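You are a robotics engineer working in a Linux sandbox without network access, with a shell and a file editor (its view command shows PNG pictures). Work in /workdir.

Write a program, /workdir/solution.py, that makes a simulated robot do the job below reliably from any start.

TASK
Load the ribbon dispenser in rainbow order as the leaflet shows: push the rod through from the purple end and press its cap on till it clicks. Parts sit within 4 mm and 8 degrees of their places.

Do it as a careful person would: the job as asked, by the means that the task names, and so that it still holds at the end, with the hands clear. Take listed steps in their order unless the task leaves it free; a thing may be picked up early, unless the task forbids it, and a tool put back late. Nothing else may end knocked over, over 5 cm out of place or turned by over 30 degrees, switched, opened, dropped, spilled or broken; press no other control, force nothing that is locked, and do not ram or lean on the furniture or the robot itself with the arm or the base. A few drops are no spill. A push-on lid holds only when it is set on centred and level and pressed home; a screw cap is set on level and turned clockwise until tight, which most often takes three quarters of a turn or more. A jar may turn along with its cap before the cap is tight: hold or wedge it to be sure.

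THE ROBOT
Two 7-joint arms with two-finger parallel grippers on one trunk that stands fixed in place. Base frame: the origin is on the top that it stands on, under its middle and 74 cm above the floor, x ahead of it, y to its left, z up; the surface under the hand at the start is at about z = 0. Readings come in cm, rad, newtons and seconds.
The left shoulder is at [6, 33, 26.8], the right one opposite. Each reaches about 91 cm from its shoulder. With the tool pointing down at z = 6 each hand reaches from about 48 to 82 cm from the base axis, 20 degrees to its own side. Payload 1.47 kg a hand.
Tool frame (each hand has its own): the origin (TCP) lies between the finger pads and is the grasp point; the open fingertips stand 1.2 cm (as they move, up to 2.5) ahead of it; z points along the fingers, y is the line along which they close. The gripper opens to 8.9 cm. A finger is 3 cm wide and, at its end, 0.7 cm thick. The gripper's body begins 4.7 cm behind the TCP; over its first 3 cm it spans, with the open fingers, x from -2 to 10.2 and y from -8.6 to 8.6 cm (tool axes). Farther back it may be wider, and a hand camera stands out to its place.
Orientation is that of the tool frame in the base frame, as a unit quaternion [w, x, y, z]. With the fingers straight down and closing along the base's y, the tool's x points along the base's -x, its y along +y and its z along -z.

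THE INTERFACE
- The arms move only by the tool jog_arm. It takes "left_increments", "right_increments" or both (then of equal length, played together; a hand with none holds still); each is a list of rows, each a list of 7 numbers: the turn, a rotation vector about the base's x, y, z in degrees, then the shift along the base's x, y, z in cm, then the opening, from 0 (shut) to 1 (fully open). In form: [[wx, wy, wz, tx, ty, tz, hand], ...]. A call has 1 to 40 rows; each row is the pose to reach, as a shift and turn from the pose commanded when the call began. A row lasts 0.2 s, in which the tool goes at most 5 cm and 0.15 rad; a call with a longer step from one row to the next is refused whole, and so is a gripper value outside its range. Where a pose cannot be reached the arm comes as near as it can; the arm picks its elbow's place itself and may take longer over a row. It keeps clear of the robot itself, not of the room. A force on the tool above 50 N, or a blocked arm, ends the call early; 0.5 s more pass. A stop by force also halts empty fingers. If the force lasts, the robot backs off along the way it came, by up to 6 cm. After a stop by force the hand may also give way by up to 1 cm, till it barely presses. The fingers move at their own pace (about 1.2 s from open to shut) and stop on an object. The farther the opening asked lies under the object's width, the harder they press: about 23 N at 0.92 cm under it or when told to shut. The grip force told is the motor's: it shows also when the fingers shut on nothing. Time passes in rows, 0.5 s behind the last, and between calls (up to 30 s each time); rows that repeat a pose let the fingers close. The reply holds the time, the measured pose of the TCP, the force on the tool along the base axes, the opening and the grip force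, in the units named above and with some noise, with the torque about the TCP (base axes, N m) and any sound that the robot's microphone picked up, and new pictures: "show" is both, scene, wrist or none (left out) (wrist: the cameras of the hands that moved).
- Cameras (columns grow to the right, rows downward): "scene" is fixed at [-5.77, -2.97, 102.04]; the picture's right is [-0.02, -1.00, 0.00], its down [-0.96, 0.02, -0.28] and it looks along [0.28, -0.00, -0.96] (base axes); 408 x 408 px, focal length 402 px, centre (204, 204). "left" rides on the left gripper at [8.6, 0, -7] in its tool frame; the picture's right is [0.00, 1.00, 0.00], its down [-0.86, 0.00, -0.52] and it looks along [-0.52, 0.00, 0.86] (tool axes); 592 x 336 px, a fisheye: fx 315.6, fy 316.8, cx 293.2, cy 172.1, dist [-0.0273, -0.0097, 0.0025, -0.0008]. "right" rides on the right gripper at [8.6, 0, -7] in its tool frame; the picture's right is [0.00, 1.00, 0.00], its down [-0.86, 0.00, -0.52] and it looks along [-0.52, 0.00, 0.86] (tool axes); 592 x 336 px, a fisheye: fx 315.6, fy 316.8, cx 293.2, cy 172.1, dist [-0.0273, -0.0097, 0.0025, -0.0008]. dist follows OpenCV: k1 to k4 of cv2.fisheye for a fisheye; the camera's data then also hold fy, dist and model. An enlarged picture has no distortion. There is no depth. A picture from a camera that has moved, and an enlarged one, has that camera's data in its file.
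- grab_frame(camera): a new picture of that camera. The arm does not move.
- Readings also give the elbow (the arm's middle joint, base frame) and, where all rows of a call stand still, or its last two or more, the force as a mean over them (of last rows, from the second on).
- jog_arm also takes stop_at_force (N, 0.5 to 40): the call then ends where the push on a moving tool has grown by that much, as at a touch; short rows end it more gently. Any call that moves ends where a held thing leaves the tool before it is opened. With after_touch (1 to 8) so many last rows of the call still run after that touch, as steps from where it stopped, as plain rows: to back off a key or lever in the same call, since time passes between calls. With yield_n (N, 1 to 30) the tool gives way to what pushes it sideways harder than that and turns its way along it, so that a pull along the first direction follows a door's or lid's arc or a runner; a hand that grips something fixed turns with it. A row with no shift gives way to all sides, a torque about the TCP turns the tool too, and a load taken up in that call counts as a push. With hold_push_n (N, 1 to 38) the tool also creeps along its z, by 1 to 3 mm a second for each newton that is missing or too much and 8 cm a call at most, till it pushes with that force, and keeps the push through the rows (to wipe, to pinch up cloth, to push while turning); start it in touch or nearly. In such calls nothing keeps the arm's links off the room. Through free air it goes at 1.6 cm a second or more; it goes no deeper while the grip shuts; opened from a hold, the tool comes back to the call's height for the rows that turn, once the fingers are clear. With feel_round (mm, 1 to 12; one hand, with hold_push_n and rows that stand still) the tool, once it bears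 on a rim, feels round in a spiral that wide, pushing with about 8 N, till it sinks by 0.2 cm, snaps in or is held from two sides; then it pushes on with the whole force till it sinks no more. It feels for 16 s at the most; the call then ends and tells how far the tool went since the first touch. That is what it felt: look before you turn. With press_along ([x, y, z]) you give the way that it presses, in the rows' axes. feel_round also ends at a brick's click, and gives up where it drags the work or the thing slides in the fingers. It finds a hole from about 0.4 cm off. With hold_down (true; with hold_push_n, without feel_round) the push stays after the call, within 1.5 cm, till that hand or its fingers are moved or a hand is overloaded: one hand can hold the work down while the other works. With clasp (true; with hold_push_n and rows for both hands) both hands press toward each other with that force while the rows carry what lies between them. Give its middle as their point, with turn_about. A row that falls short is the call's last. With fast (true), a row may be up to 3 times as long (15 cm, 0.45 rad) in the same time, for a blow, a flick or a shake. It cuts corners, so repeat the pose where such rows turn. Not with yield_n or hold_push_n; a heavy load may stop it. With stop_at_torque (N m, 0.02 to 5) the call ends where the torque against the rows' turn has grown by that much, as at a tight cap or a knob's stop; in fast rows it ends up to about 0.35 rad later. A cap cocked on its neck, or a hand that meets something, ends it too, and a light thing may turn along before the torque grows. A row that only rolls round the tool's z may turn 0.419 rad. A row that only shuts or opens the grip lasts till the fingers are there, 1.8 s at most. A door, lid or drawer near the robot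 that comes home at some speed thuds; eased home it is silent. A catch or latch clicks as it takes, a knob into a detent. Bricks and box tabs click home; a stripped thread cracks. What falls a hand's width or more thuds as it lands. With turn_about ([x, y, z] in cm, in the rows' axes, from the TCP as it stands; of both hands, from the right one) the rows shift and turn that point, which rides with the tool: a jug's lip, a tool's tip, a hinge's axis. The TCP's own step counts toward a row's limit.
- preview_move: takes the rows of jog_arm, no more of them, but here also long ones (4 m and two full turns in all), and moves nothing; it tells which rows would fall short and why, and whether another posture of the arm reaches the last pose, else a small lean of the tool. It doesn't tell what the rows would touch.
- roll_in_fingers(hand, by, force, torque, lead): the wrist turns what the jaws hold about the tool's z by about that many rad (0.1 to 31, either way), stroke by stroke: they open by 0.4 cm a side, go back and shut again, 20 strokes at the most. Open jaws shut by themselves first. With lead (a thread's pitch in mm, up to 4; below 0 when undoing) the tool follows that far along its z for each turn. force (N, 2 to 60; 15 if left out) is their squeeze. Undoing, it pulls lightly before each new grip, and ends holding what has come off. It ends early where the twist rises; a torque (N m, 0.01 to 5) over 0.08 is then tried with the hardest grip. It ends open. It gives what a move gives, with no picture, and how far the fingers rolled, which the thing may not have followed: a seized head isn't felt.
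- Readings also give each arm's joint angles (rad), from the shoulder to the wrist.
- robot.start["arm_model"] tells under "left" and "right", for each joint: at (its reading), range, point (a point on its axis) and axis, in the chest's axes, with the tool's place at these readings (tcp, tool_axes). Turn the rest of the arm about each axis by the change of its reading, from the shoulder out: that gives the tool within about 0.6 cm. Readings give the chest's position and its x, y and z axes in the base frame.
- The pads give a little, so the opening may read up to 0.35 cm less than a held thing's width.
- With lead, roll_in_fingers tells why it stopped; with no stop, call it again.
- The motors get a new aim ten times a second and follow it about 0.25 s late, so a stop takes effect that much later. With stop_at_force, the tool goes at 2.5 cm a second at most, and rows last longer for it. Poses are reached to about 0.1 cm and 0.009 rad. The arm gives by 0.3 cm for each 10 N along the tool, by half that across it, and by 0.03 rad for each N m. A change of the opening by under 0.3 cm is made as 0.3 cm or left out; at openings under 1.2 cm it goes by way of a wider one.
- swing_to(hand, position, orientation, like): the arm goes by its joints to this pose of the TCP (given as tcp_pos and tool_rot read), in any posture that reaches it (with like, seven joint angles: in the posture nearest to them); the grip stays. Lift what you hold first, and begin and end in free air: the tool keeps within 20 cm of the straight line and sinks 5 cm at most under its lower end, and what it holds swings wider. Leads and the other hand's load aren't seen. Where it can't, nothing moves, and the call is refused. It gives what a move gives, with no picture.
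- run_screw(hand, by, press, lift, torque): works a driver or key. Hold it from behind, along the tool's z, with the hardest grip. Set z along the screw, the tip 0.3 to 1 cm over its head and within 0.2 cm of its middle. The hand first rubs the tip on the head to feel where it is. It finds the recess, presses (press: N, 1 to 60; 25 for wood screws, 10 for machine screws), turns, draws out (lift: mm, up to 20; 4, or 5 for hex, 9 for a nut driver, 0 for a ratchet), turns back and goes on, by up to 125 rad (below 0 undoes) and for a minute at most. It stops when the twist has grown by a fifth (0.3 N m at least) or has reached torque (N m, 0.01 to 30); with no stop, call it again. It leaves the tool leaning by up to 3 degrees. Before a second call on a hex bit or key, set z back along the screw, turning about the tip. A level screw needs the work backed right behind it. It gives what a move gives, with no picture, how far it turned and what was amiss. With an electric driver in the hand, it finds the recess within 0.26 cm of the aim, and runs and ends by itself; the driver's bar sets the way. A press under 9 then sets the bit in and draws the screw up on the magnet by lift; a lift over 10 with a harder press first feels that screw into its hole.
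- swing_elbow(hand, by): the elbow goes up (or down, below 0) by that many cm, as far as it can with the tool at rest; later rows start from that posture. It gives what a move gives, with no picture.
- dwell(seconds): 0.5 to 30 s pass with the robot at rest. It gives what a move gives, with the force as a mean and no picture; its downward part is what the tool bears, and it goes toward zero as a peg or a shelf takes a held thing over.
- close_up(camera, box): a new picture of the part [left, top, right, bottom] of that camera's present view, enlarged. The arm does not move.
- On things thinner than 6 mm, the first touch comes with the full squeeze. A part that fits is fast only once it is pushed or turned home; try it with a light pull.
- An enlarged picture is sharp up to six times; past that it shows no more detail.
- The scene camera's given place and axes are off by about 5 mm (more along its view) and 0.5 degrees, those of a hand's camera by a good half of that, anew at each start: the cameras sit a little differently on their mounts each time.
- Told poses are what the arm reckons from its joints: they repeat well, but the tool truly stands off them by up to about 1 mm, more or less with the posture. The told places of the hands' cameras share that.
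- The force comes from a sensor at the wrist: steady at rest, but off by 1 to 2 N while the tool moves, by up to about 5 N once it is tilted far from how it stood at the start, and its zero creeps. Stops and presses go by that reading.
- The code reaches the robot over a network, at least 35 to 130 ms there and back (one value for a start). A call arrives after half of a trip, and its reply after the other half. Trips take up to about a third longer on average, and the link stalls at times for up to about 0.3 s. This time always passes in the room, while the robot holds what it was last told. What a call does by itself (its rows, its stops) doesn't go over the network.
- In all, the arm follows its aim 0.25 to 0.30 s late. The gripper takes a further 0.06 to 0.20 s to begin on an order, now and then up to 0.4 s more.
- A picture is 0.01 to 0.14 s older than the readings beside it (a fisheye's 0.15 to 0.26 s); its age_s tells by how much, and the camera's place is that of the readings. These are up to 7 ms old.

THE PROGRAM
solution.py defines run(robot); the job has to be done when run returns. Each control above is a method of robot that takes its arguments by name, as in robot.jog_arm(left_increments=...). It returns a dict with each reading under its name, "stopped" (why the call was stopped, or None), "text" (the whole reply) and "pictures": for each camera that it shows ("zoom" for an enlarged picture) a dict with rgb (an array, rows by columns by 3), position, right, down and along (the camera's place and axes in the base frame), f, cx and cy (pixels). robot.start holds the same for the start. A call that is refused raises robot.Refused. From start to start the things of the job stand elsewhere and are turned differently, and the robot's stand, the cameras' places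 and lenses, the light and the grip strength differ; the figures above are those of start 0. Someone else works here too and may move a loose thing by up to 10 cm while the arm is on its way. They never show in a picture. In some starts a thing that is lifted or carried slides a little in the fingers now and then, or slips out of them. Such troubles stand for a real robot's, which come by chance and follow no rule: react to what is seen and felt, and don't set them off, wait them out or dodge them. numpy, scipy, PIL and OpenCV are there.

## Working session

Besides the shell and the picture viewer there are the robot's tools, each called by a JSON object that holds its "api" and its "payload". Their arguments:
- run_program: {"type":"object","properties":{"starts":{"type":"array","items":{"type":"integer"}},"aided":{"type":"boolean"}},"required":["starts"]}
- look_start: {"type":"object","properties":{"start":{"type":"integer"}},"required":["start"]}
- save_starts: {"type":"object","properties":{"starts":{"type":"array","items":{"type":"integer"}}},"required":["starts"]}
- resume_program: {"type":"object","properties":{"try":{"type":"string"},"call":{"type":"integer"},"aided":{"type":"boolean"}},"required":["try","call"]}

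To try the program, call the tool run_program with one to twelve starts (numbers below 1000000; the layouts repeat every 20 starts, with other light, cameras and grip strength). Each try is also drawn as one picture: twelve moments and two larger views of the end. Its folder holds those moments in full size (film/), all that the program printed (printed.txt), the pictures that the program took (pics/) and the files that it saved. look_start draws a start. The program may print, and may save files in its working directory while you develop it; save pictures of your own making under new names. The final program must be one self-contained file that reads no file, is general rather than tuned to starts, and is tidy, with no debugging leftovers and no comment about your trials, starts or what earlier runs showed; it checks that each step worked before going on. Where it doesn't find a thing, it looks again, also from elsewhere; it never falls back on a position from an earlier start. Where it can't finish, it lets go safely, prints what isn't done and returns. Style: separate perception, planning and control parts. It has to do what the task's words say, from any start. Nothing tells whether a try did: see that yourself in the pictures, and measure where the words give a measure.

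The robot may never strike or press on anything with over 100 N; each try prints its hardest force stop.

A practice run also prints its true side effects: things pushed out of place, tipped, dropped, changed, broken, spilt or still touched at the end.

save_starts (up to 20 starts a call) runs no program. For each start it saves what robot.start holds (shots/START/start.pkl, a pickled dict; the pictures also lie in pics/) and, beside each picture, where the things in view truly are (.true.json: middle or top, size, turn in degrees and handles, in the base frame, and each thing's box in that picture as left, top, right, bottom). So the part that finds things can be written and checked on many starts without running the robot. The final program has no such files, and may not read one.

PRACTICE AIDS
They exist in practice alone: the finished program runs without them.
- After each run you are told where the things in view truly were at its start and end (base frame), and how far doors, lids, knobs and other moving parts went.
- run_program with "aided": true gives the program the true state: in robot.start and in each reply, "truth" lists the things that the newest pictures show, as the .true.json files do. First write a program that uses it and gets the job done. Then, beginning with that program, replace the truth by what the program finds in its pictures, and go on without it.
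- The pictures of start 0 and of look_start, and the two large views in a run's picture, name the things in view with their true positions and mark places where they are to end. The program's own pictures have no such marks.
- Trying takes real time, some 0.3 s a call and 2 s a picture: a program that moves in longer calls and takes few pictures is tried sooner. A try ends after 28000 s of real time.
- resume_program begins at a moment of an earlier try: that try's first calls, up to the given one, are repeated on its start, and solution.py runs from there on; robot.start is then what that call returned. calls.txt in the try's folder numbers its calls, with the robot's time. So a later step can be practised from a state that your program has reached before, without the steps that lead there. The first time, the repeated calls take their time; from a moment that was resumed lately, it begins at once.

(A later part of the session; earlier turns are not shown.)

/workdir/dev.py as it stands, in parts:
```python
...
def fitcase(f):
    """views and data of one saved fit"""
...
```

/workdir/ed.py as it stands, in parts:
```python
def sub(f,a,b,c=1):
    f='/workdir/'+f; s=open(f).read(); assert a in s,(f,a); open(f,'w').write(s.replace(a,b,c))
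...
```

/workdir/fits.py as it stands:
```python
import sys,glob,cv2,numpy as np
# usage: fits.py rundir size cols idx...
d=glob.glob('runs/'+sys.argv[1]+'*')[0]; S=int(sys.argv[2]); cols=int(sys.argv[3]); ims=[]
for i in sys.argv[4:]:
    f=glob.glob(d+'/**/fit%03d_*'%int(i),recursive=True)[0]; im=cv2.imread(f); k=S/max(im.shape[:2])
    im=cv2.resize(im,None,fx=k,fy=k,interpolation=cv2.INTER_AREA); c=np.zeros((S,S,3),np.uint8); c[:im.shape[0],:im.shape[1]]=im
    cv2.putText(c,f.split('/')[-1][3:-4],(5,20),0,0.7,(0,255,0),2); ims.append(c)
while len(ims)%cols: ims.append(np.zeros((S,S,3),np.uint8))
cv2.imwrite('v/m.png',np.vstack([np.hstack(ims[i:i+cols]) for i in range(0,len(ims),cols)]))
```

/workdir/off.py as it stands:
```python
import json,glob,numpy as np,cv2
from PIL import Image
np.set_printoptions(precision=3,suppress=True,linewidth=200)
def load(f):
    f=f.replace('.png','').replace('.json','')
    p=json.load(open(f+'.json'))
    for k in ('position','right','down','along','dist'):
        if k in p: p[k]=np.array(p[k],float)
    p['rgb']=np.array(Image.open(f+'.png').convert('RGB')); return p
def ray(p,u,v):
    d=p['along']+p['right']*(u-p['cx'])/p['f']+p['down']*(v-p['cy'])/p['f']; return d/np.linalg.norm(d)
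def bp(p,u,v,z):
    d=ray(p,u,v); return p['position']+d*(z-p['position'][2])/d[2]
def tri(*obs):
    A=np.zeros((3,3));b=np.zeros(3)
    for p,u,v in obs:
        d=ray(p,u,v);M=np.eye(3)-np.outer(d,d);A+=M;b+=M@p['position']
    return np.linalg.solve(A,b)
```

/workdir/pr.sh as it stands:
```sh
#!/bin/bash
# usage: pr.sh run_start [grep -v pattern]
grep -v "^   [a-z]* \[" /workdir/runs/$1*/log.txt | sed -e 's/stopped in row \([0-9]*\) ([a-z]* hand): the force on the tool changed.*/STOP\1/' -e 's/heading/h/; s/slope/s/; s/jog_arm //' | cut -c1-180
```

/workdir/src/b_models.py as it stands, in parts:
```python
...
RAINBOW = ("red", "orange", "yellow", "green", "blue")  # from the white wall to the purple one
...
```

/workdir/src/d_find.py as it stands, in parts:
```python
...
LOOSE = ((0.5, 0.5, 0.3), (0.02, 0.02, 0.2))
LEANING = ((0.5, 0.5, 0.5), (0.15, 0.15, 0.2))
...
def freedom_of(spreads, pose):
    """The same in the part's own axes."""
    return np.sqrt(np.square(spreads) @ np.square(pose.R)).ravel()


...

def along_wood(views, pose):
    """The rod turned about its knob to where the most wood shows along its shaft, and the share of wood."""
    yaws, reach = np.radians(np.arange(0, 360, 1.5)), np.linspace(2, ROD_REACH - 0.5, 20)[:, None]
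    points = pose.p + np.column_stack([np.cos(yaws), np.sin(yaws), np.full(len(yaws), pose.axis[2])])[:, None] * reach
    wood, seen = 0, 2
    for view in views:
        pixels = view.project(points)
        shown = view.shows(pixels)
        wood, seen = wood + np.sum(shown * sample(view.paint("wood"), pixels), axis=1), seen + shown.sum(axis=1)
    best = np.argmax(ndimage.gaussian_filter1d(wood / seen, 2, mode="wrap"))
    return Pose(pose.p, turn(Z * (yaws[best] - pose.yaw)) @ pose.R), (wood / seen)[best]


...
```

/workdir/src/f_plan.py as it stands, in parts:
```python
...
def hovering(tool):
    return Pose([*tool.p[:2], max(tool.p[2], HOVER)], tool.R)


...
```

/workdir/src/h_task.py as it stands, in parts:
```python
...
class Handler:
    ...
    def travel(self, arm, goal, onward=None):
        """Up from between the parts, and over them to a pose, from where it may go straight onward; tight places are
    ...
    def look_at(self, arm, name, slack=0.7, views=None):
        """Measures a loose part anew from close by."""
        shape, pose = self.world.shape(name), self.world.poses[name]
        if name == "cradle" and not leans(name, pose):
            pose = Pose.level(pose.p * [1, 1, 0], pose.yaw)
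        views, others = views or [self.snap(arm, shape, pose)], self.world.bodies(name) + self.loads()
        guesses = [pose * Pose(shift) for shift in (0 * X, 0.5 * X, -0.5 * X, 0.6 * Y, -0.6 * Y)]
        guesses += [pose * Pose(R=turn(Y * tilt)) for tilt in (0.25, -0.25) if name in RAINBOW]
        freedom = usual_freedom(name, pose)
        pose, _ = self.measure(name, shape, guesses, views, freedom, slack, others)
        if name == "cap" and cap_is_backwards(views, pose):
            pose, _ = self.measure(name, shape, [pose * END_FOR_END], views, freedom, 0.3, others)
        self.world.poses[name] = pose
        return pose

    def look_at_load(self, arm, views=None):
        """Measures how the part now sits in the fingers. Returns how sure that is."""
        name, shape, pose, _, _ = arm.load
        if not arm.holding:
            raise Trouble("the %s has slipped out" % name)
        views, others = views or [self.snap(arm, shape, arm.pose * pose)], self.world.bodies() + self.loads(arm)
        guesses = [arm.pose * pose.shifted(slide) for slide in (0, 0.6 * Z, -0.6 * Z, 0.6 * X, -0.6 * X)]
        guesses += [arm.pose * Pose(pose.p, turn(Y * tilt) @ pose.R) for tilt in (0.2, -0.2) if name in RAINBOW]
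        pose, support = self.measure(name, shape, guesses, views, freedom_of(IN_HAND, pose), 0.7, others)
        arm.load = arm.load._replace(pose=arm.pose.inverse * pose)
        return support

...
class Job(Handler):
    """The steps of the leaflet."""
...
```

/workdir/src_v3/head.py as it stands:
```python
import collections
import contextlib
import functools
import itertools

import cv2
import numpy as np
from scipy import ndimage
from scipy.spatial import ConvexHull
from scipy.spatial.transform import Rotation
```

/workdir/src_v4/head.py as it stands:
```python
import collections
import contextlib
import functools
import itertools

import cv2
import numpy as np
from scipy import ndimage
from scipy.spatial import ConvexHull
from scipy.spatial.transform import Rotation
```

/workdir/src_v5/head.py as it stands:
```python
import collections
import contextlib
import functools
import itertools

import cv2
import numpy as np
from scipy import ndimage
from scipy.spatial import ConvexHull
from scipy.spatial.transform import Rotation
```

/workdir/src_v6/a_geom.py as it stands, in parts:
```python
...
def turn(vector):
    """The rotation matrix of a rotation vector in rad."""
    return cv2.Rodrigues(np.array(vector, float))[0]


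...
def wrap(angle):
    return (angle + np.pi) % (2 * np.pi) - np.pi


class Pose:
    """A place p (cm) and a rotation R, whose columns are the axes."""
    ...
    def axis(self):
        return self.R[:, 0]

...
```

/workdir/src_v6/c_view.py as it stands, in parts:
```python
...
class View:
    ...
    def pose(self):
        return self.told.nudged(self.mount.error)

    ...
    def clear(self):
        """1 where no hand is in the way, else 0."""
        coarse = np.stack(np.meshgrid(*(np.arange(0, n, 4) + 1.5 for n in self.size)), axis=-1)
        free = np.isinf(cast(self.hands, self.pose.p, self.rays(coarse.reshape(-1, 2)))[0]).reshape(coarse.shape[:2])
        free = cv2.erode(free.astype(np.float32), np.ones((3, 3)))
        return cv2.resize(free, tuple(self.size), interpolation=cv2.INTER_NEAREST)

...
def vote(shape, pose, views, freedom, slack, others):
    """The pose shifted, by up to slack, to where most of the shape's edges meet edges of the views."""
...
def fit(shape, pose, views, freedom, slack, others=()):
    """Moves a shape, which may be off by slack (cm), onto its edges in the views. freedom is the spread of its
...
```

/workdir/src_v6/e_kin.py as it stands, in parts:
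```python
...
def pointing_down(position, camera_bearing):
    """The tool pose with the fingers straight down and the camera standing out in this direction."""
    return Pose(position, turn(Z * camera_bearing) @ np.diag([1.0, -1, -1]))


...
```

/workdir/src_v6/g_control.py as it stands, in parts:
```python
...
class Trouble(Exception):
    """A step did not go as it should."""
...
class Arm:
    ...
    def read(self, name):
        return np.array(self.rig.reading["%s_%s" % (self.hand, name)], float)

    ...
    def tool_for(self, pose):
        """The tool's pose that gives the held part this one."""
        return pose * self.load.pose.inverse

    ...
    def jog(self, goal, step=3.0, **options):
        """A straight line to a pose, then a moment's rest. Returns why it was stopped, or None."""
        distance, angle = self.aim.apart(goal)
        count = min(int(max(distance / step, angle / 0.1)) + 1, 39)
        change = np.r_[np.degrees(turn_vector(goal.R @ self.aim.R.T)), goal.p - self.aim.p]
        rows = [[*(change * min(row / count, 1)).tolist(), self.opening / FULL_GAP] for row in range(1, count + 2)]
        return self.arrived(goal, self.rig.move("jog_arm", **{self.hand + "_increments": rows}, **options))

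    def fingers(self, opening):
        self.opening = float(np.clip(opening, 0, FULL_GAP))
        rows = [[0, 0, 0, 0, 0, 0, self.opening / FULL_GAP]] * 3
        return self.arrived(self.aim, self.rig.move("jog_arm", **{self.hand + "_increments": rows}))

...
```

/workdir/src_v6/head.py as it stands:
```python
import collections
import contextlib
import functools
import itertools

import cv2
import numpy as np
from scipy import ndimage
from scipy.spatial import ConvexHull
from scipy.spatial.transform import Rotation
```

```bash
cd /workdir; ./pr.sh 034_start35 | head -32; ./pr.sh 035_start48 | head -50; python3 fits.py 035_start48 400 3 0 1 2 8 9 10
```

```text
   #4 t198 left p[43.98 34.01 32.01] f[-0.6 -0.1  0. ] gap 8.88  {'heard': 'thud'}
#32 cpu8 survey 6
  seated ('red',) missing []
#32 cpu40 load_spool blue
#32 cpu44 approach blue left c0.0 -> [26.00 -8.00 1.05] h -90.0 s 90.0
  fit000 #37 blue [43.99 43.89 1.05] h 27.5 s 89.9 moved [-1.19  0.2  -0.29] sup [0.87] err [-0.05 -0.01  0.11] 21.5
  fit001 #39 blue [44.01 43.93 1.03] h 50.2 s 89.9 moved [-0.01 -0.02 -0.04] sup [0.87] err [-0.07 -0.02  0.07] 44.2
   #41 t274 left p[43.94 43.42  2.82] f[-0.7  0.1  0. ] gap 7.00  
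  fit002 #45 blue [44.07 43.97 10.57] h 53.4 s 89.9 moved [-0.03 -0.01 -0.05] sup [0.85] err [-0.03  0.01  0.13] 47.4
#45 cpu46 lay_down left 
  fit003 #48 blue [26.03 -8.06 10.62] h -3.0 s 89.9 moved [ 0.03  0.03 -0.03] sup [0.83] err [0.02 0.03 0.04] -16.0
   #49 t291 left p[26.01 -7.39  3.8 ] f[-0.2 -0.7 -0.1] gap 5.36  
   #50 t294 left p[25.97 -7.43  2.98] f[ 0.  -0.6  0.6] gap 5.36 STOP11
#50 cpu47 let_go left
  fit004 #53 blue [26.00 -7.95 1.05] h -177.2 s 89.9 moved [0.   0.   0.05] sup [0.82] err [-0.05  0.    0.05] -10.2
#53 cpu51 approach blue left c0.0 -> [20.00 -6.00 2.70] h -90.0 s 0.0
  fit005 #57 blue [26.04 -8.14 1.15] h 143.2 s 89.8 moved [ 0.1  -0.18 -0.03] sup [0.97] err [ 0.05 -0.14 -0.04] -49.8
  fit006 #59 blue [26.00 -8.13 1.11] h 135.9 s 89.6 moved [-0.04  0.01  0.04] sup [0.97] err [ 0.01 -0.13  0.  ] -57.1
   #61 t313 left p[25.12 -8.05  2.92] f[-1.7 -0.9 -0.1] gap 7.00  
  fit007 #65 blue [26.02 -8.17 10.72] h 158.9 s 89.2 moved [ 0.03 -0.06 -0.  ] sup [0.96] err [ 0.01 -0.07 -0.02] -35.1
#65 cpu53 lay_down left 
  fit008 #68 blue [20.08 -6.03 11.64] h -89.8 s 2.0 moved [ 0.02  0.1  -0.  ] sup [0.95] err [ 0.12 -0.02 -0.07] 0.2
   #69 t329 left p[20.01 -7.81  4.3 ] f[-1.2  0.3 -0.3] gap 5.36  
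   #70 t332 left p[19.98 -7.81  3.45] f[-1.   0.   0.3] gap 5.36 STOP12
#70 cpu54 let_go left
  fit009 #73 blue [19.97 -6.04 2.67] h -89.9 s 0.3 moved [ 0.04 -0.03 -0.03] sup [0.87] err [ 0.14 -0.03 -0.03] 0.1
#73 cpu55 approach blue right c0.0 -> [27.90 -18.80 4.18] h 127.4 s -0.1
  fit010 #79 blue [19.88 -5.88 2.91] h 89.9 s 0.0 moved [0.16 0.09 0.24] sup [0.87] err [0.02 0.12 0.21] -0.1
  fit011 #81 blue [19.86 -5.85 2.87] h 89.8 s 0.1 moved [ 0.03  0.02 -0.04] sup [0.85] err [0.05 0.14 0.17] -0.2
   #83 t354 right p[19.86 -6.67  4.09] f[-0.1  0.   0.7] gap 6.96  
  fit012 #87 blue [19.71 -5.86 11.27] h 89.2 s -0.0 moved [ 0.02  0.14 -0.  ] sup [0.85] err [0.04 0.09 0.17] 0.2
  fit013 #90 cradle [30.90 -23.11 0.14] h 127.2 s -0.0 moved [-0.04  0.23  0.14] sup [0.56] err [-0.09  0.07  0.14] 0.2
#32 cpu8 survey 6
  seated ('red',) missing []
#32 cpu35 load_spool blue
#32 cpu40 approach blue left c0.9 -> [24.00 -6.00 2.70] h -90.0 s 0.0
  fit000 #36 blue [38.94 3.18 2.53] h -89.2 s -5.1 moved [-0.16 -0.18 -0.28] sup [0.23] err [ 0.16 -0.06 -0.45] -65.2
  fit001 #36 blue [38.65 3.22 2.32] h -90.7 s -5.6 moved [-0.1   0.03 -0.04] sup [0.22] err [ 0.15 -0.35 -0.67] -66.7
  fit002 #36 blue [38.96 3.14 2.55] h -90.0 s -4.8 moved [-0.62 -0.16 -0.26] sup [0.24] err [ 0.19 -0.04 -0.44] -66.0
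  fit003 #36 blue [39.04 3.40 2.98] h -88.4 s -5.1 moved [ 0.1  -0.09  0.16] sup [0.13] err [-0.1   0.04 -0.03] -64.4
  fit004 #36 blue [39.50 3.06 2.71] h -87.8 s -3.2 moved [-0.05 -0.23 -0.1 ] sup [0.26] err [ 0.27  0.49 -0.28] -63.8
  fit005 #36 blue [38.73 3.19 2.47] h -89.5 s -5.4 moved [-0.17  0.2  -0.34] sup [0.24] err [ 0.15 -0.28 -0.52] -65.5
  fit006 #36 blue [38.84 3.19 2.47] h -84.7 s -15.6 moved [-0.07 -0.28 -0.37] sup [0.13] err [ 0.24 -0.17 -0.48] -60.7
  fit007 #36 blue [39.15 2.89 2.95] h -91.1 s 10.0 moved [0.14 0.03 0.12] sup [0.07] err [ 0.39  0.16 -0.12] -67.1
Trouble: the blue is not as expected.
#62 cpu50 survey 6
  seated ('red',) missing []
#62 cpu83 load_spool blue
#62 cpu88 approach blue left c0.9 -> [24.00 -6.00 2.70] h -90.0 s 0.0
  fit008 #66 blue [38.95 3.32 2.91] h -90.0 s -9.4 moved [-0.18 -0.17  0.06] sup [0.39] err [-0.   -0.05 -0.09] -66.0
  fit009 #66 blue [38.55 3.27 2.22] h -90.4 s -7.3 moved [-0.06  0.09  0.13] sup [0.38] err [ 0.14 -0.45 -0.77] -66.4
  fit010 #66 blue [38.94 3.25 2.86] h -89.4 s -8.0 moved [-0.61 -0.18  0.01] sup [0.26] err [ 0.07 -0.06 -0.14] -65.4
  fit011 #66 blue [39.37 3.38 3.58] h -89.2 s -9.1 moved [0.18 0.24 0.72] sup [0.31] err [-0.17  0.37  0.56] -65.2
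  fit012 #66 blue [39.52 3.24 3.08] h -88.5 s -8.4 moved [-0.12 -0.21  0.24] sup [0.23] err [0.06 0.51 0.09] -64.5
  fit013 #66 blue [38.94 3.32 2.88] h -90.2 s -9.4 moved [-0.18  0.42  0.03] sup [0.36] err [ 0.   -0.06 -0.12] -66.2
  fit014 #66 blue [38.92 3.25 2.82] h -88.3 s -8.9 moved [-0.1  -0.21 -0.04] sup [0.21] err [ 0.08 -0.09 -0.17] -64.3
  fit015 #66 blue [39.19 3.16 3.23] h -87.7 s -3.2 moved [0.04 0.07 0.4 ] sup [0.23] err [0.14 0.19 0.23] -63.7
  fit016 #68 blue [39.11 3.35 3.07] h -91.3 s -12.2 moved [-0.06  0.15  0.16] sup [0.71] err [-0.07  0.11  0.05] -67.3
   #70 t300 left p[38.77  2.67  6.52] f[0.7 0.3 0.5] gap 3.72  
  fit017 #74 blue [39.05 3.41 9.04] h -91.3 s -11.5 moved [-0.03 -0.07  0.01] sup [0.73] err [-0.12  0.04  0.02] -65.3
#74 cpu92 lay_down left 
  fit018 #78 blue [23.99 -5.96 8.96] h -90.0 s 0.1 moved [-0.02 -0.   -0.01] sup [0.62] err [-0.14 -0.01 -0.04] 2.0
  fit019 #78 blue [23.98 -5.96 8.96] h -90.0 s 0.2 moved [-0.02 -0.   -0.02] sup [0.62] err [-0.14 -0.02 -0.04] 2.0
  fit020 #78 blue [23.98 -5.96 8.95] h -90.0 s 0.1 moved [-0.01 -0.05  0.58] sup [0.61] err [-0.14 -0.02 -0.05] 2.0
  fit021 #78 blue [23.95 -5.93 9.11] h -90.6 s -0.0 moved [-0.05  0.01 -0.46] sup [0.57] err [-0.17 -0.06  0.11] 1.4
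  fit022 #78 blue [23.98 -5.96 8.96] h -90.0 s 0.1 moved [-0.02 -0.6  -0.07] sup [0.61] err [-0.14 -0.02 -0.04] 2.0
  fit023 #78 blue [23.99 -5.96 8.96] h -90.0 s 0.1 moved [-0.02  0.6   0.04] sup [0.62] err [-0.14 -0.01 -0.04] 2.0
  fit024 #78 blue [23.99 -5.96 8.96] h -90.0 s 0.2 moved [-0.02 -0.   -0.01] sup [0.64] err [-0.14 -0.01 -0.04] 2.0
  fit025 #78 blue [23.98 -5.96 8.95] h -90.0 s 0.1 moved [-0.02  0.   -0.02] sup [0.61] err [-0.14 -0.02 -0.05] 2.0
   #79 t314 left p[24.57 -6.07  6.99] f[ 0.9  0.  -0.2] gap 2.13  
   #80 t316 left p[24.57 -6.1   6.22] f[ 0.9 -0.2  0.5] gap 2.13 STOP10
#80 cpu94 let_go left
  fit026 #83 blue [23.88 -6.02 2.76] h -90.0 s 0.1 moved [ 0.02 -0.12  0.06] sup [0.8] err [-0.08  0.08  0.06] 0.0
#83 cpu95 approach blue right c0.0 -> [33.33 1.97 4.08] h -89.5 s -0.1
  fit027 #89 blue [23.93 -6.19 2.74] h -90.1 s 0.1 moved [ 0.18  0.05 -0.02] sup [0.87] err [0.09 0.13 0.04] -0.1
  fit028 #91 blue [23.91 -6.16 2.75] h -90.1 s 0.0 moved [-0.03 -0.02  0.01] sup [0.86] err [0.06 0.11 0.05] -0.1
   #93 t338 right p[23.88 -5.43  4.01] f[-0.1  0.2  0.1] gap 6.99  
  fit029 #97 blue [23.94 -6.13 11.22] h -90.1 s 0.1 moved [-0.    0.01 -0.03] sup [0.85] err [0.13 0.04 0.02] -0.1
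  fit030 #100 cradle [33.40 7.07 0.02] h -89.6 s -0.1 moved [0.1  0.12 0.02] sup [0.66] err [0.13 0.1  0.02] 0.4
  fit031 #100 cradle [33.40 7.07 0.02] h -89.6 s -0.1 moved [0.02 0.04 0.02] sup [0.66] err [0.13 0.1  0.02] 0.4
  fit032 #100 cradle [33.40 7.07 0.02] h -89.6 s -0.1 moved [-0.4   0.12  0.02] sup [0.66] err [0.13 0.1  0.02] 0.4
  fit033 #100 cradle [33.40 7.12 0.06] h -89.7 s 0.0 moved [0.55 0.12 0.06] sup [0.5] err [0.08 0.1  0.06] 0.3
```

View /workdir/v/m.png

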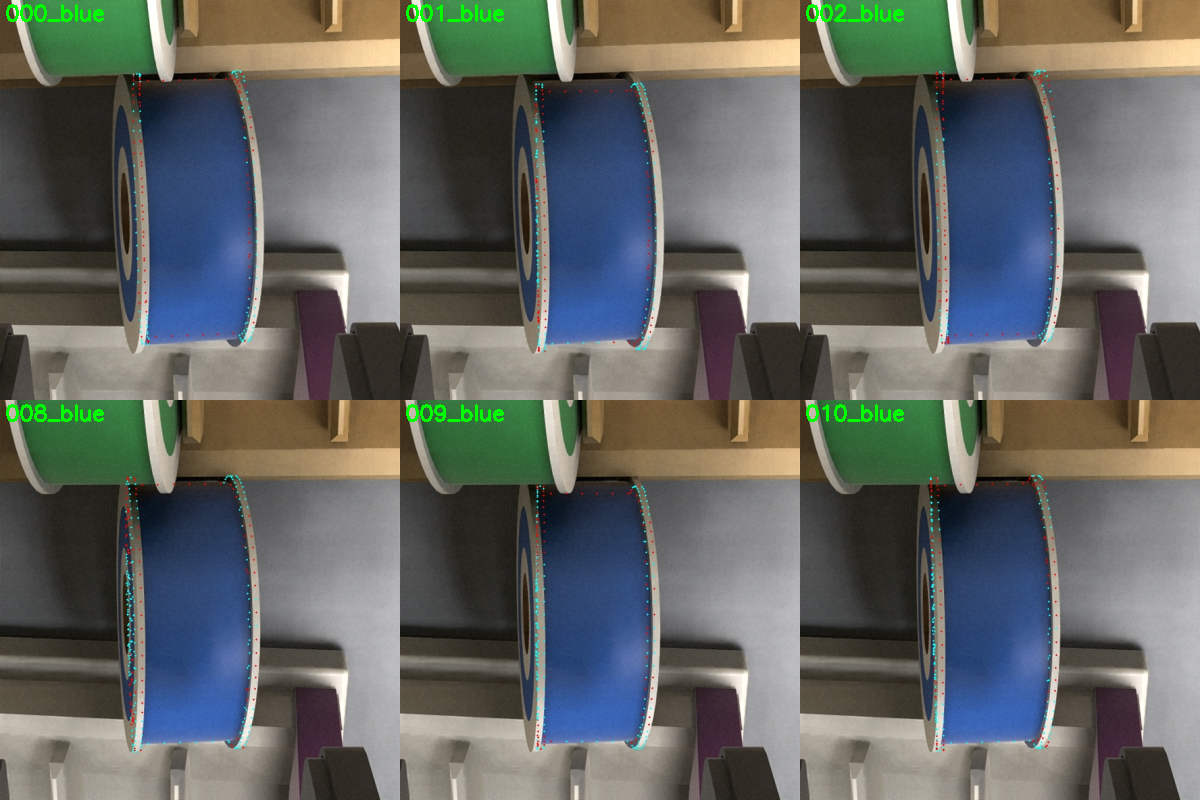

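```bash
cd /workdir; cat > q14.py <<'E'
exec(open('dev.py').read())
for f in ('fit000','fit008'):
    D=fitcase('runs/035_start48/%s.pkl'%f); p=D['pose']; print(f,p,D['true'])
    for piv in (0,1.2,2.0,2.6):
      for fr in (LOOSE,LEANING):
        out=[]
        for tilt in (0,0.12,0.25,-0.12,-0.25):
            g=p*Pose(Z*piv,turn(Y*tilt))*Pose(-Z*piv)
            for slack in (0.7,):
                q,s=fit(D['shape'],g,D['V'],freedom_of(fr,g),slack,D['others']); out.append('%.2f/%.0f'%(s[0],np.degrees(q.axis[2])))
                q,s=fit(D['shape'],vote(D['shape'],g,D['V'],freedom_of(fr,g),0.8,D['others']),D['V'],freedom_of(fr,g),0.25,D['others']); out.append('v%.2f/%.0f  '%(s[0],np.degrees(q.axis[2])))
        print(piv,fr[1][0],' '.join(out))
E
python3 q14.py
```

```text
fit000 [39.12 3.01 2.80] heading -90.3 slope -3.1 [39.   3.3  3. ]
0 0.02 0.23/-5 v0.22/-6   0.20/-8 v0.79/-12   0.12/-16 v0.30/-15   0.14/2 v0.15/3   0.05/10 v0.06/11  
0 0.15 0.27/-8 v0.32/-5   0.20/-7 v0.80/-12   0.29/-9 v0.38/-14   0.23/-4 v0.16/3   0.15/2 v0.08/10  
1.2 0.02 0.23/-5 v0.22/-6   0.31/-9 v0.79/-12   0.79/-12 v0.34/-14   0.21/1 v0.15/3   0.08/10 v0.06/11  
1.2 0.15 0.27/-8 v0.32/-5   0.21/-6 v0.79/-12   0.79/-12 v0.46/-13   0.23/-6 v0.18/2   0.23/-7 v0.06/10  
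2.0 0.02 0.23/-5 v0.22/-6   0.29/-9 v0.79/-12   0.79/-12 v0.26/-15   0.17/2 v0.16/2   0.07/11 v0.05/11  
2.0 0.15 0.27/-8 v0.32/-5   0.27/-8 v0.80/-12   0.79/-12 v0.78/-12   0.23/-7 v0.17/3   0.26/-6 v0.07/10  
2.6 0.02 0.23/-5 v0.22/-6   0.30/-8 v0.79/-12   0.79/-12 v0.26/-16   0.14/3 v0.20/3   0.07/11 v0.09/10  
2.6 0.15 0.27/-8 v0.32/-5   0.29/-8 v0.79/-12   0.79/-12 v0.37/-14   0.20/-7 v0.20/2   0.16/-0 v0.08/9  
fit008 [39.12 3.14 2.83] heading -89.7 slope -6.2 [39.   3.3  3. ]
0 0.02 0.31/-8 v0.28/-8   0.31/-10 v0.45/-12   0.15/-18 v0.17/-19   0.23/-1 v0.14/0   0.08/6 v0.09/8  
0 0.15 0.39/-9 v0.38/-7   0.35/-9 v0.40/-12   0.24/-9 v0.20/-17   0.30/-8 v0.14/0   0.22/-3 v0.12/6  
1.2 0.02 0.31/-8 v0.28/-8   0.30/-10 v0.70/-12   0.24/-15 v0.17/-19   0.13/-1 v0.14/1   0.09/7 v0.08/7  
1.2 0.15 0.39/-9 v0.38/-7   0.35/-9 v0.72/-12   0.39/-9 v0.22/-17   0.34/-9 v0.13/1   0.27/-8 v0.13/6  
2.0 0.02 0.31/-8 v0.28/-8   0.70/-12 v0.70/-12   0.21/-17 v0.16/-19   0.15/-1 v0.16/1   0.07/7 v0.10/7  
2.0 0.15 0.39/-9 v0.38/-7   0.37/-9 v0.72/-12   0.73/-12 v0.24/-16   0.28/-8 v0.19/1   0.32/-8 v0.09/7  
2.6 0.02 0.31/-8 v0.28/-8   0.70/-12 v0.70/-12   0.20/-17 v0.18/-18   0.14/-1 v0.18/1   0.06/7 v0.08/8  
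2.6 0.15 0.39/-9 v0.38/-7   0.38/-9 v0.72/-12   0.72/-12 v0.19/-18   0.30/-8 v0.18/1   0.22/-5 v0.09/7  
```

```bash
cd /workdir; python3 - <<'E'
from ed import *
sub('src/d_find.py','''def along_wood(''','''def tilted(name, pose):
    """Other guesses for a spool, whose band looks much the same if it leans a little about its top."""
    return [pose * Pose(2 * Z, turn(Y * tilt)) * Pose(-2 * Z) for tilt in (0.12, -0.12, 0.25, -0.25) if name in RAINBOW]


def along_wood(''')
f='src/h_task.py'
sub(f,'''0.6 * Y, -0.6 * Y)]
        guesses += [pose * Pose(R=turn(Y * tilt)) for tilt in (0.25, -0.25) if name in RAINBOW]
''','''0.6 * Y, -0.6 * Y)] + tilted(name, pose)
''')
sub(f,'''        guesses += [arm.pose * Pose(pose.p, turn(Y * tilt) @ pose.R) for tilt in (0.2, -0.2) if name in RAINBOW]
''','''        guesses += tilted(name, arm.pose * pose)
''')
E
cat > t_drop.py <<'E'
ROUNDS=60
_D={'todo':None}
def _fetch(self,name,arms,goal,_f=Job.fetch):
    arm=_f(self,name,arms,goal)
    if _D['todo'] is None:
        _D['rng']=rng=np.random.default_rng(int(self.rig.robot.start['pictures']['left']['rgb'].sum())%100000)
        _D['todo']=[str(x) for x in rng.choice(RAINBOW,2,replace=False)]+['cap','rod','cap']
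        print('DROPS',_D['todo'])
    if name in _D['todo']:
        _D['todo'].remove(name); rng=_D['rng']; share=rng.uniform(0.1,1)
        to=hovering(arm.tool_for(goal)); mid=arm.aim.p+(to.p-arm.aim.p)*share
        tool=pointing_down(mid,arm.aim.yaw+wrap(to.yaw-arm.aim.yaw)*share)
        try: self.travel(arm,tool); arm.jog(Pose(arm.aim.p,turn(rng.normal(0,0.1,3))@arm.aim.R))
        except NoWay: arm.setbacks.clear()
        print('DROP',name,arm.pose*arm.load.pose)
        arm.fingers(arm.load.width+0.6); arm.fingers(0)
        raise Trouble('dropped')
    return arm
Job.fetch=_fetch
E
./mk.sh t_debug.py t_drop.py
```

```text
(no output)
```

{"api": "run_program", "payload": {"starts": [68,60,62,71], "aided": true}}

```text
start 68: the program ran to its end; ended at 433 s after 205 calls; force stops 0; side effects: none; picture: runs/036_start68/film.png
truly, at the start (base frame, cm): dispenser cradle middle [33.3, 7.2, 2.9], turned -90.0 degrees; red ribbon spool middle [45.0, -5.9, 4.2], turned 2.0 degrees; orange ribbon spool middle [44.4, 9.7, 4.2], turned 2.0 degrees; yellow ribbon spool middle [45.2, -11.1, 4.2], turned 2.0 degrees; green ribbon spool middle [44.6, 4.5, 4.2], turned 2.0 degrees; blue ribbon spool middle [44.8, -0.7, 4.2], turned 2.0 degrees; wooden rod middle [32.6, -13.2, 2.0], turned 86.0 degrees; purple end cap middle [30.2, 24.2, 1.2], turned 101.0 degrees; rod rest middle [32.5, -13.6, 1.1], turned -94.0 degrees; spool rest middle [44.8, -0.7, 1.8], turned -88.0 degrees; leaflet middle [60.8, 3.4, 13.3], turned -89.0 degrees; letter a block middle [43.5, -38.8, 1.4], turned -87.0 degrees; thumb nut middle [29.0, -38.5, 0.6], turned 0.0 degrees
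truly, at the end (base frame, cm): dispenser cradle middle [33.3, 7.2, 2.9], turned -90.0 degrees; red ribbon spool middle [33.2, 12.3, 4.2], turned -180.0 degrees; orange ribbon spool middle [44.4, 9.7, 4.2], turned 2.0 degrees; yellow ribbon spool middle [45.3, -11.1, 4.2], turned 2.0 degrees; green ribbon spool middle [44.7, 4.5, 4.2], turned 2.0 degrees; blue ribbon spool middle [26.7, -0.2, 2.7], turned -101.0 degrees; wooden rod middle [32.6, -13.2, 2.0], turned 83.0 degrees; purple end cap middle [30.2, 24.2, 1.2], turned 101.0 degrees; spool rest middle [44.9, -0.7, 1.8], turned -88.0 degrees; rod rest middle [32.5, -13.6, 1.1], turned -94.0 degrees; leaflet middle [60.8, 3.4, 13.3], turned -89.0 degrees; letter a block middle [43.5, -38.8, 1.4], turned -87.0 degrees; letter o block middle [43.9, -44.0, 1.4], turned -94.0 degrees; letter k block middle [43.5, -49.2, 1.4], turned -90.0 degrees; leaflet middle [60.9, -57.0, 13.3], turned -90.0 degrees; thumb nut middle [29.0, -38.5, 0.6], turned 0.0 degrees
: there is no free place for the blue.
#187 Trouble: there is no free place for the blue.
#187 Trouble: there is no free place for the blue.
#187 Trouble: there is no free place for the blue.
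#187 Trouble: there is no free place for the blue.
#187 Trouble: there is no free place for the blue.
#187 Trouble: there is no free place for the blue.
#187 Trouble: there is no free place for the blue.
#187 Trouble: there is no free place for the blue.
#187 Trouble: there is no free place for the blue.
#187 Trouble: there is no free place for the blue.
#187 Trouble: there is no free place for the blue.
#187 Trouble: there is no free place for the blue.
#187 Trouble: there is no free place for the blue.
#187 Trouble: there is no free place for the blue.
#187 Trouble: there is no free place for the blue.
#187 Trouble: there is no free place for the blue.
#187 Trouble: there is no free place for the blue.
#187 Trouble: there is no free place for the blue.
#187 Trouble: there is no free place for the blue.
#187 Trouble: there is no free place for the blue.
#187 Trouble: there is no free place for the blue.
#187 Trouble: there is no free place for the blue.
#187 Trouble: there is no free place for the blue.
#187 Trouble: there is no free place for the blue.
#187 Trouble: there is no free place for the blue.
#187 Trouble: there is no free place for the blue.
#187 Trouble: there is no free place for the blue.
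#187 Trouble: there is no free place for the blue.
#187 Trouble: there is no free place for the blue.
#187 Trouble: there is no free place for the blue.
#187 Trouble: there is no free place for the blue.
#187 Trouble: there is no free place for the blue.
#187 Trouble: there is no free place for the blue.
#187 Trouble: there is no free place for the blue.
#187 Trouble: there is no free place for the blue.
#187 Trouble: there is no free place for the blue.
#187 Trouble: there is no free place for the blue.
#187 Trouble: there is no free place for the blue.
#187 Trouble: there is no free place for the blue.
#187 Trouble: there is no free place for the blue.
#187 Trouble: there is no free place for the blue.
#187 Trouble: there is no free place for the blue.
#187 Trouble: there is no free place for the blue.
#187 Trouble: there is no free place for the blue.
#187 Trouble: there is no free place for the blue.
#187 Trouble: there is no free place for the blue.
#187 Trouble: there is no free place for the blue.
#190 Not done: putting in orange, yellow, green, blue, rod, cap

start 60: the program ran to its end; ended at 1284 s after 686 calls; force stops 0; side effects: none; picture: runs/036_start60/film.png
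truly, at the start (base frame, cm): dispenser cradle middle [12.1, -6.5, 2.9], turned 72.0 degrees; red ribbon spool middle [40.8, -21.3, 4.2], turned 33.0 degrees; orange ribbon spool middle [32.4, -8.1, 4.2], turned 33.0 degrees; yellow ribbon spool middle [43.7, -25.6, 4.2], turned 33.0 degrees; green ribbon spool middle [35.2, -12.5, 4.2], turned 33.0 degrees; blue ribbon spool middle [38.0, -16.9, 4.2], turned 33.0 degrees; wooden rod middle [22.8, -17.8, 2.0], turned 84.0 degrees; purple end cap middle [30.8, 6.4, 1.2], turned 89.0 degrees; leaflet middle [62.0, -5.7, 13.3], turned -92.0 degrees; letter a block middle [43.5, -48.8, 1.4], turned -87.0 degrees; thumb nut middle [29.0, -48.5, 0.6], turned 0.0 degrees; letter o block middle [43.9, -54.0, 1.4], turned -94.0 degrees; spool rest middle [38.0, -16.9, 1.8], turned -57.0 degrees; letter k block middle [43.5, -59.2, 1.4], turned -90.0 degrees; stamp mount middle [33.5, -67.0, 2.0], turned -90.0 degrees; metal frame middle [23.7, -67.0, 1.4], turned -90.0 degrees
truly, at the end (base frame, cm): dispenser cradle middle [42.4, 5.3, 2.9], turned 105.0 degrees; red ribbon spool middle [43.7, 0.3, 4.2], turned -165.0 degrees; orange ribbon spool middle [43.1, 2.8, 4.2], turned 15.0 degrees; yellow ribbon spool middle [42.4, 5.4, 4.2], turned 15.0 degrees; green ribbon spool middle [41.7, 7.9, 4.2], turned 15.0 degrees; blue ribbon spool middle [41.1, 10.3, 4.2], turned 15.0 degrees; wooden rod middle [42.2, 6.0, 4.1], turned 58.0 degrees; purple end cap middle [44.6, -3.0, 4.1], turned -165.0 degrees; letter a block middle [43.5, -48.8, 1.4], turned -87.0 degrees; letter o block middle [43.9, -54.0, 1.4], turned -94.0 degrees; thumb nut middle [29.0, -48.5, 0.6], turned 0.0 degrees; letter k block middle [43.5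, -59.2, 1.4], turned -90.0 degrees; spool rest middle [37.8, -17.1, 1.8], turned -57.0 degrees; leaflet middle [60.9, -67.0, 13.3], turned -90.0 degrees; rod rest middle [22.8, -18.1, 1.1], turned -96.0 degrees; stamp mount middle [33.5, -67.0, 2.0], turned -90.0 degrees
#38 Trouble: the cradle is not as expected.
#68 Trouble: the left hand falls short of its goal.
#126 DROPS ['orange', 'red', 'cap', 'rod', 'cap']
#129 DROP red [41.99 -6.73 11.40] heading 104.5 slope -1.6
#131 Trouble: dropped.
#269 DROP orange [36.13 -3.76 11.24] heading 120.8 slope -2.0
#271 Trouble: dropped.
#436 DROP rod [32.88 18.80 10.65] heading -33.2 slope -0.4
#438 Trouble: dropped.
#525 DROP cap [39.37 -0.97 10.84] heading 165.1 slope 3.3
#527 Trouble: dropped.
#590 DROP cap [32.45 1.69 10.89] heading 97.0 slope 5.8
#592 Trouble: dropped.
#685 The dispenser is loaded.

start 62: the program ran to its end; ended at 1469 s after 758 calls; force stops 0; side effects: none; picture: runs/036_start62/film.png
truly, at the start (base frame, cm): dispenser cradle middle [34.2, 16.4, 2.9], turned -94.0 degrees; red ribbon spool middle [45.0, 10.6, 4.2], turned -4.0 degrees; orange ribbon spool middle [45.9, 26.2, 4.2], turned -4.0 degrees; yellow ribbon spool middle [44.6, 5.4, 4.2], turned -4.0 degrees; green ribbon spool middle [45.6, 21.0, 4.2], turned -4.0 degrees; blue ribbon spool middle [45.3, 15.8, 4.2], turned -4.0 degrees; wooden rod middle [16.8, 14.9, 2.0], turned 88.0 degrees; purple end cap middle [35.8, 29.8, 1.2], turned 71.0 degrees; spool rest middle [45.3, 15.8, 1.8], turned -94.0 degrees; leaflet middle [62.7, 10.6, 13.3], turned -90.0 degrees; rod rest middle [16.8, 14.5, 1.1], turned -92.0 degrees
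truly, at the end (base frame, cm): dispenser cradle middle [32.0, 0.1, 2.9], turned -90.0 degrees; red ribbon spool middle [32.0, 5.3, 4.2], turned 0.0 degrees; orange ribbon spool middle [32.0, 2.7, 4.2], turned 0.0 degrees; yellow ribbon spool middle [32.0, 0.2, 4.2], turned 0.0 degrees; green ribbon spool middle [32.0, -2.4, 4.2], turned 180.0 degrees; blue ribbon spool middle [32.0, -5.0, 4.2], turned 180.0 degrees; wooden rod middle [32.0, -0.6, 4.1], turned 69.0 degrees; purple end cap middle [32.0, 8.7, 4.1], turned 180.0 degrees; leaflet middle [60.9, -47.0, 13.3], turned -90.0 degrees; letter k block middle [43.5, -39.2, 1.4], turned -90.0 degrees; letter o block middle [43.9, -34.0, 1.4], turned -94.0 degrees; letter a block middle [43.5, -28.8, 1.4], turned -87.0 degrees; stamp mount middle [33.5, -47.0, 2.0], turned -90.0 degrees; spool rest middle [45.2, 15.8, 1.8], turned -94.0 degrees; thumb nut middle [29.0, -28.5, 0.6], turned 0.0 degrees; metal frame middle [23.7, -47.0, 1.4], turned -90.0 degrees
#44 DROPS ['red', 'green', 'cap', 'rod', 'cap']
#47 DROP red [36.75 19.43 11.25] heading -96.6 slope 1.1
#49 Trouble: dropped.
#88 Trouble: swing_to was refused: it found no way there; nothing moved.
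#89 Trouble: swing_to was refused: it found no way there; nothing moved.
#90 Trouble: swing_to was refused: it found no way there; nothing moved.
#91 Trouble: swing_to was refused: it found no way there; nothing moved.
#243 DROP green [33.20 11.65 11.24] heading -88.2 slope -4.8
#245 Trouble: dropped.
#384 DROP rod [32.42 -9.36 10.71] heading 77.5 slope -0.7
#386 Trouble: dropped.
#493 DROP cap [34.27 28.17 10.88] heading -106.9 slope 8.5
#495 Trouble: dropped.
#536 DROP cap [30.05 25.10 10.76] heading -126.8 slope -0.8
#538 Trouble: dropped.
#564 Trouble: no hand can bring the cap to its place.
#612 Trouble: the cap is not as expected.
#665 Trouble: the cap has slid in the fingers.
#749 The dispenser is loaded.

start 71: the program ran to its end; ended at 565 s after 288 calls; force stops 0; side effects: none; picture: runs/036_start71/film.png
truly, at the start (base frame, cm): dispenser cradle middle [33.5, -8.7, 2.9], turned -72.0 degrees; red ribbon spool middle [44.9, -2.4, 4.2], turned -3.0 degrees; orange ribbon spool middle [45.8, 13.2, 4.2], turned -3.0 degrees; yellow ribbon spool middle [44.7, -7.6, 4.2], turned -3.0 degrees; green ribbon spool middle [45.5, 8.0, 4.2], turned -3.0 degrees; blue ribbon spool middle [45.2, 2.8, 4.2], turned -3.0 degrees; wooden rod middle [17.8, -2.2, 2.0], turned 77.0 degrees; purple end cap middle [31.9, 15.8, 1.2], turned 117.0 degrees; spool rest middle [45.2, 2.8, 1.8], turned -93.0 degrees; leaflet middle [62.2, 1.4, 13.3], turned -92.0 degrees; letter a block middle [43.5, -43.8, 1.4], turned -87.0 degrees; thumb nut middle [29.0, -43.5, 0.6], turned 0.0 degrees; letter o block middle [43.9, -49.0, 1.4], turned -94.0 degrees; rod rest middle [17.7, -2.5, 1.1], turned -103.0 degrees; letter k block middle [43.5, -54.2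, 1.4], turned -90.0 degrees
truly, at the end (base frame, cm): dispenser cradle middle [30.0, -18.2, 2.9], turned 90.0 degrees; red ribbon spool middle [30.0, -23.3, 4.2], turned -5.0 degrees; orange ribbon spool middle [30.0, -20.8, 4.2], turned 19.0 degrees; yellow ribbon spool middle [44.6, -7.6, 4.2], turned -3.0 degrees; green ribbon spool middle [15.7, 40.0, 2.7], turned 112.0 degrees; blue ribbon spool middle [30.0, -13.1, 4.2], turned -180.0 degrees; wooden rod middle [17.8, -2.2, 2.0], turned 77.0 degrees; purple end cap middle [31.9, 15.8, 1.2], turned 117.0 degrees; letter a block middle [43.5, -43.8, 1.4], turned -87.0 degrees; letter o block middle [43.9, -49.0, 1.4], turned -94.0 degrees; letter k block middle [43.5, -54.2, 1.4], turned -90.0 degrees; thumb nut middle [29.0, -43.5, 0.6], turned 0.0 degrees; leaflet middle [60.9, -62.0, 13.3], turned -90.0 degrees; stamp mount middle [33.5, -62.0, 2.0], turned -90.0 degrees; metal frame middle [23.7, -62.0, 1.4], turned -90.0 degrees; spool rest middle [45.2, 2.8, 1.8], turned -93.0 degrees
#64 DROPS ['blue', 'green', 'cap', 'rod', 'cap']
#95 DROP blue [32.27 -10.56 11.19] heading 86.8 slope 1.3
#97 Trouble: dropped.
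#212 DROP green [39.45 -1.62 11.38] heading 82.8 slope 8.0
#214 Trouble: dropped.
#240 Trouble: no hand can take the green.
#264 Trouble: no hand can take the green.
#288 Trouble no hand can take the green
STOP same trouble
```

```bash
cd /workdir; ./pr.sh 036_start68 | uniq | awk '/DROP /{p=1} p' | grep -v "^  fit.*cradle" | head -90
```

```text
DROP red [39.29 2.93 11.17] h -86.3 s 2.3
Trouble: dropped.
#75 cpu46 survey 6
  seated () missing []
#75 cpu77 place_cradle 
#75 cpu77 load_spool red
#75 cpu81 approach red left c0.9 -> [24.00 -4.00 2.70] h -90.0 s 0.0
  fit003 #79 red [39.01 2.89 2.85] h -88.3 s -1.4 moved [ 0.1  -0.01  0.13] sup [0.77] err [ 0.02  0.01 -0.05] -13.3
  fit004 #81 red [39.03 2.88 2.85] h -88.3 s -1.3 moved [0.01 0.02 0.  ] sup [0.76] err [ 0.02  0.03 -0.05] -13.3
   #83 t180 left p[38.59  2.76  6.51] f[-0.1  0.1 -0.3] gap 3.68  
  fit005 #87 red [39.01 2.81 8.79] h -88.2 s -1.6 moved [ 0.06 -0.05 -0.01] sup [0.81] err [-0.01  0.02 -0.01] -16.2
#87 cpu83 lay_down left 
  fit006 #91 red [24.03 -3.93 8.79] h -90.0 s -0.0 moved [-0.03  0.02 -0.01] sup [0.77] err [ 0.03  0.03 -0.01] 0.0
   #92 t192 left p[23.64 -3.93  7.18] f[0.  0.1 0.2] gap 2.09  
   #93 t195 left p[23.66 -4.01  6.35] f[ 0.  -0.2  0.9] gap 2.09 STOP11
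#93 cpu84 let_go left
  fit007 #96 red [24.43 -4.05 2.69] h -90.0 s -0.2 moved [ 0.05  0.43 -0.01] sup [0.83] err [-0.05  0.03 -0.01] -0.0
#96 cpu85 approach red right c0.0 -> [33.30 12.46 4.12] h -90.0 s -0.1
  fit008 #102 red [24.24 -4.01 2.70] h -90.1 s -0.0 moved [-0.03 -0.2   0.01] sup [0.92] err [-0.09 -0.16  0.  ] -0.1
  fit009 #104 red [24.26 -4.00 2.69] h -90.1 s -0.1 moved [-0.01  0.02 -0.01] sup [0.91] err [-0.1  -0.14 -0.01] -0.1
   #106 t216 right p[24.25 -4.81  3.89] f[0.1 0.1 0.1] gap 6.96  
  fit010 #110 red [24.13 -3.98 11.33] h -90.1 s -0.0 moved [-0.   -0.15 -0.01] sup [0.86] err [-0.12 -0.17  0.03] -0.1
  fit012 #115 red [33.12 12.00 10.32] h -89.7 s -0.1 moved [ 0.02  0.02 -0.01] sup [0.86] err [-0.1  -0.08 -0.08] 1.3
   #118 t230 right p[33.27 11.18  8.13] f[ 0.   0.2 -0.1] gap 5.37  
   #120 t236 right p[33.3  11.56  5.41] f[-0.7 -0.7  2.3] gap 5.37  
#120 cpu89 let_go right
  fit015 #124 red [33.13 12.36 4.21] h -89.7 s -0.1 moved [ 0.01 -0.01  0.07] sup [0.86] err [-0.06 -0.07  0.01] 0.3
#124 cpu89 load_spool blue
#124 cpu91 approach blue right c0.0 -> [33.21 1.98 4.15] h -89.7 s 0.0
  fit016 #128 blue [44.92 -0.74 4.18] h -87.7 s -0.1 moved [ 0.02 -0.    0.09] sup [0.75] err [ 0.04  0.02 -0.02] 0.3
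  fit017 #130 blue [44.95 -0.78 4.16] h -87.7 s -0.1 moved [ 0.04  0.03 -0.02] sup [0.74] err [ 0.08  0.05 -0.04] 0.3
   #132 t254 right p[44.86  0.03  5.4 ] f[0.  0.  0.2] gap 6.96  
  fit018 #136 blue [44.95 -0.73 11.23] h -87.7 s -0.1 moved [-0.04  0.03  0.01] sup [0.9] err [ 0.03  0.05 -0.07] 0.3
DROP blue [42.06 -0.09 11.35] h -86.2 s 3.8
Trouble: dropped.
#167 cpu99 survey 6
  seated ('red',) missing []
#167 cpu154 place_cradle 
#167 cpu154 load_spool blue
#167 cpu161 approach blue left c0.0 -> [22.00 -6.00 2.70] h -90.0 s 0.0
  fit019 #171 blue [37.93 -1.87 2.80] h -60.0 s 35.2 moved [ 0.   -0.03  0.26] sup [0.86] err [-0.09 -0.13  0.06] -7.0
  fit020 #173 blue [37.91 -1.91 2.81] h -60.0 s 35.2 moved [ 0.03 -0.03  0.03] sup [0.87] err [-0.06 -0.17  0.06] -7.0
   #175 t346 left p[38.41 -3.23  4.19] f[-0.2  0.   0.1] gap 6.99  
  fit021 #179 blue [37.90 -1.92 11.07] h -59.8 s 35.3 moved [-0.01 -0.04 -0.05] sup [0.78] err [-0.04 -0.1  -0.  ] -6.8
#179 cpu162 lay_down left 
#179 OPEN [38.37 -3.29 12.50] h 150.7 s -0.4
#180 OPEN [22.04 -7.95 12.50] h 89.8 s 44.9
Trouble: swing_to was refused: it found no way there; nothing moved.
#180 cpu164 put_back left
#180 cpu166 lay_down left 
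#180 OPEN [33.93 -1.00 14.50] h 150.7 s -0.4
#181 OPEN [22.04 -11.95 12.50] h 89.8 s 44.9
Trouble: swing_to was refused: it found no way there; nothing moved.
#181 cpu168 put_back left
#181 cpu170 lay_down left 
#181 OPEN [32.00 0.00 16.50] h 150.7 s -0.4
#182 OPEN [22.04 -15.95 12.50] h 89.8 s 44.9
Trouble: swing_to was refused: it found no way there; nothing moved.
#182 cpu172 put_back left
#182 cpu175 lay_down left 
#182 OPEN [32.00 0.00 18.50] h 150.7 s -0.4
#183 OPEN [19.53 4.11 12.50] h 74.8 s 44.9
Trouble: swing_to was refused: it found no way there; nothing moved.
#183 cpu176 put_back left
#183 cpu179 lay_down left 
#183 OPEN [32.00 0.00 20.50] h 150.7 s -0.4
#184 OPEN [24.04 -9.95 12.50] h 89.8 s 44.9
Trouble: swing_to was refused: it found no way there; nothing moved.
#184 cpu181 put_back left
#184 cpu184 lay_down left 
#184 OPEN [32.00 0.00 22.50] h 150.7 s -0.4
#185 OPEN [24.04 -13.95 12.50] h 89.8 s 44.9
Trouble: swing_to was refused: it found no way there; nothing moved.
#185 cpu185 put_back left
#185 cpu188 lay_down left 
#185 OPEN [32.00 0.00 24.50] h 150.7 s -0.4
#186 OPEN [20.04 -9.95 12.50] h 89.8 s 44.9
Trouble: the left hand has no free way.
#186 cpu189 put_back left
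#186 cpu192 lay_down left 
#186 OPEN [32.00 0.00 26.50] h 150.7 s -0.4
#187 OPEN [23.53 -5.89 12.50] h 74.8 s 44.9
Trouble: swing_to was refused: it found no way there; nothing moved.
#187 cpu194 put_back left
Trouble: there is no free place for the blue.
#187 cpu197 put_back left
Trouble: there is no free place for the blue.
#187 cpu200 put_back left
Trouble: there is no free place for the blue.
#187 cpu204 put_back left
```

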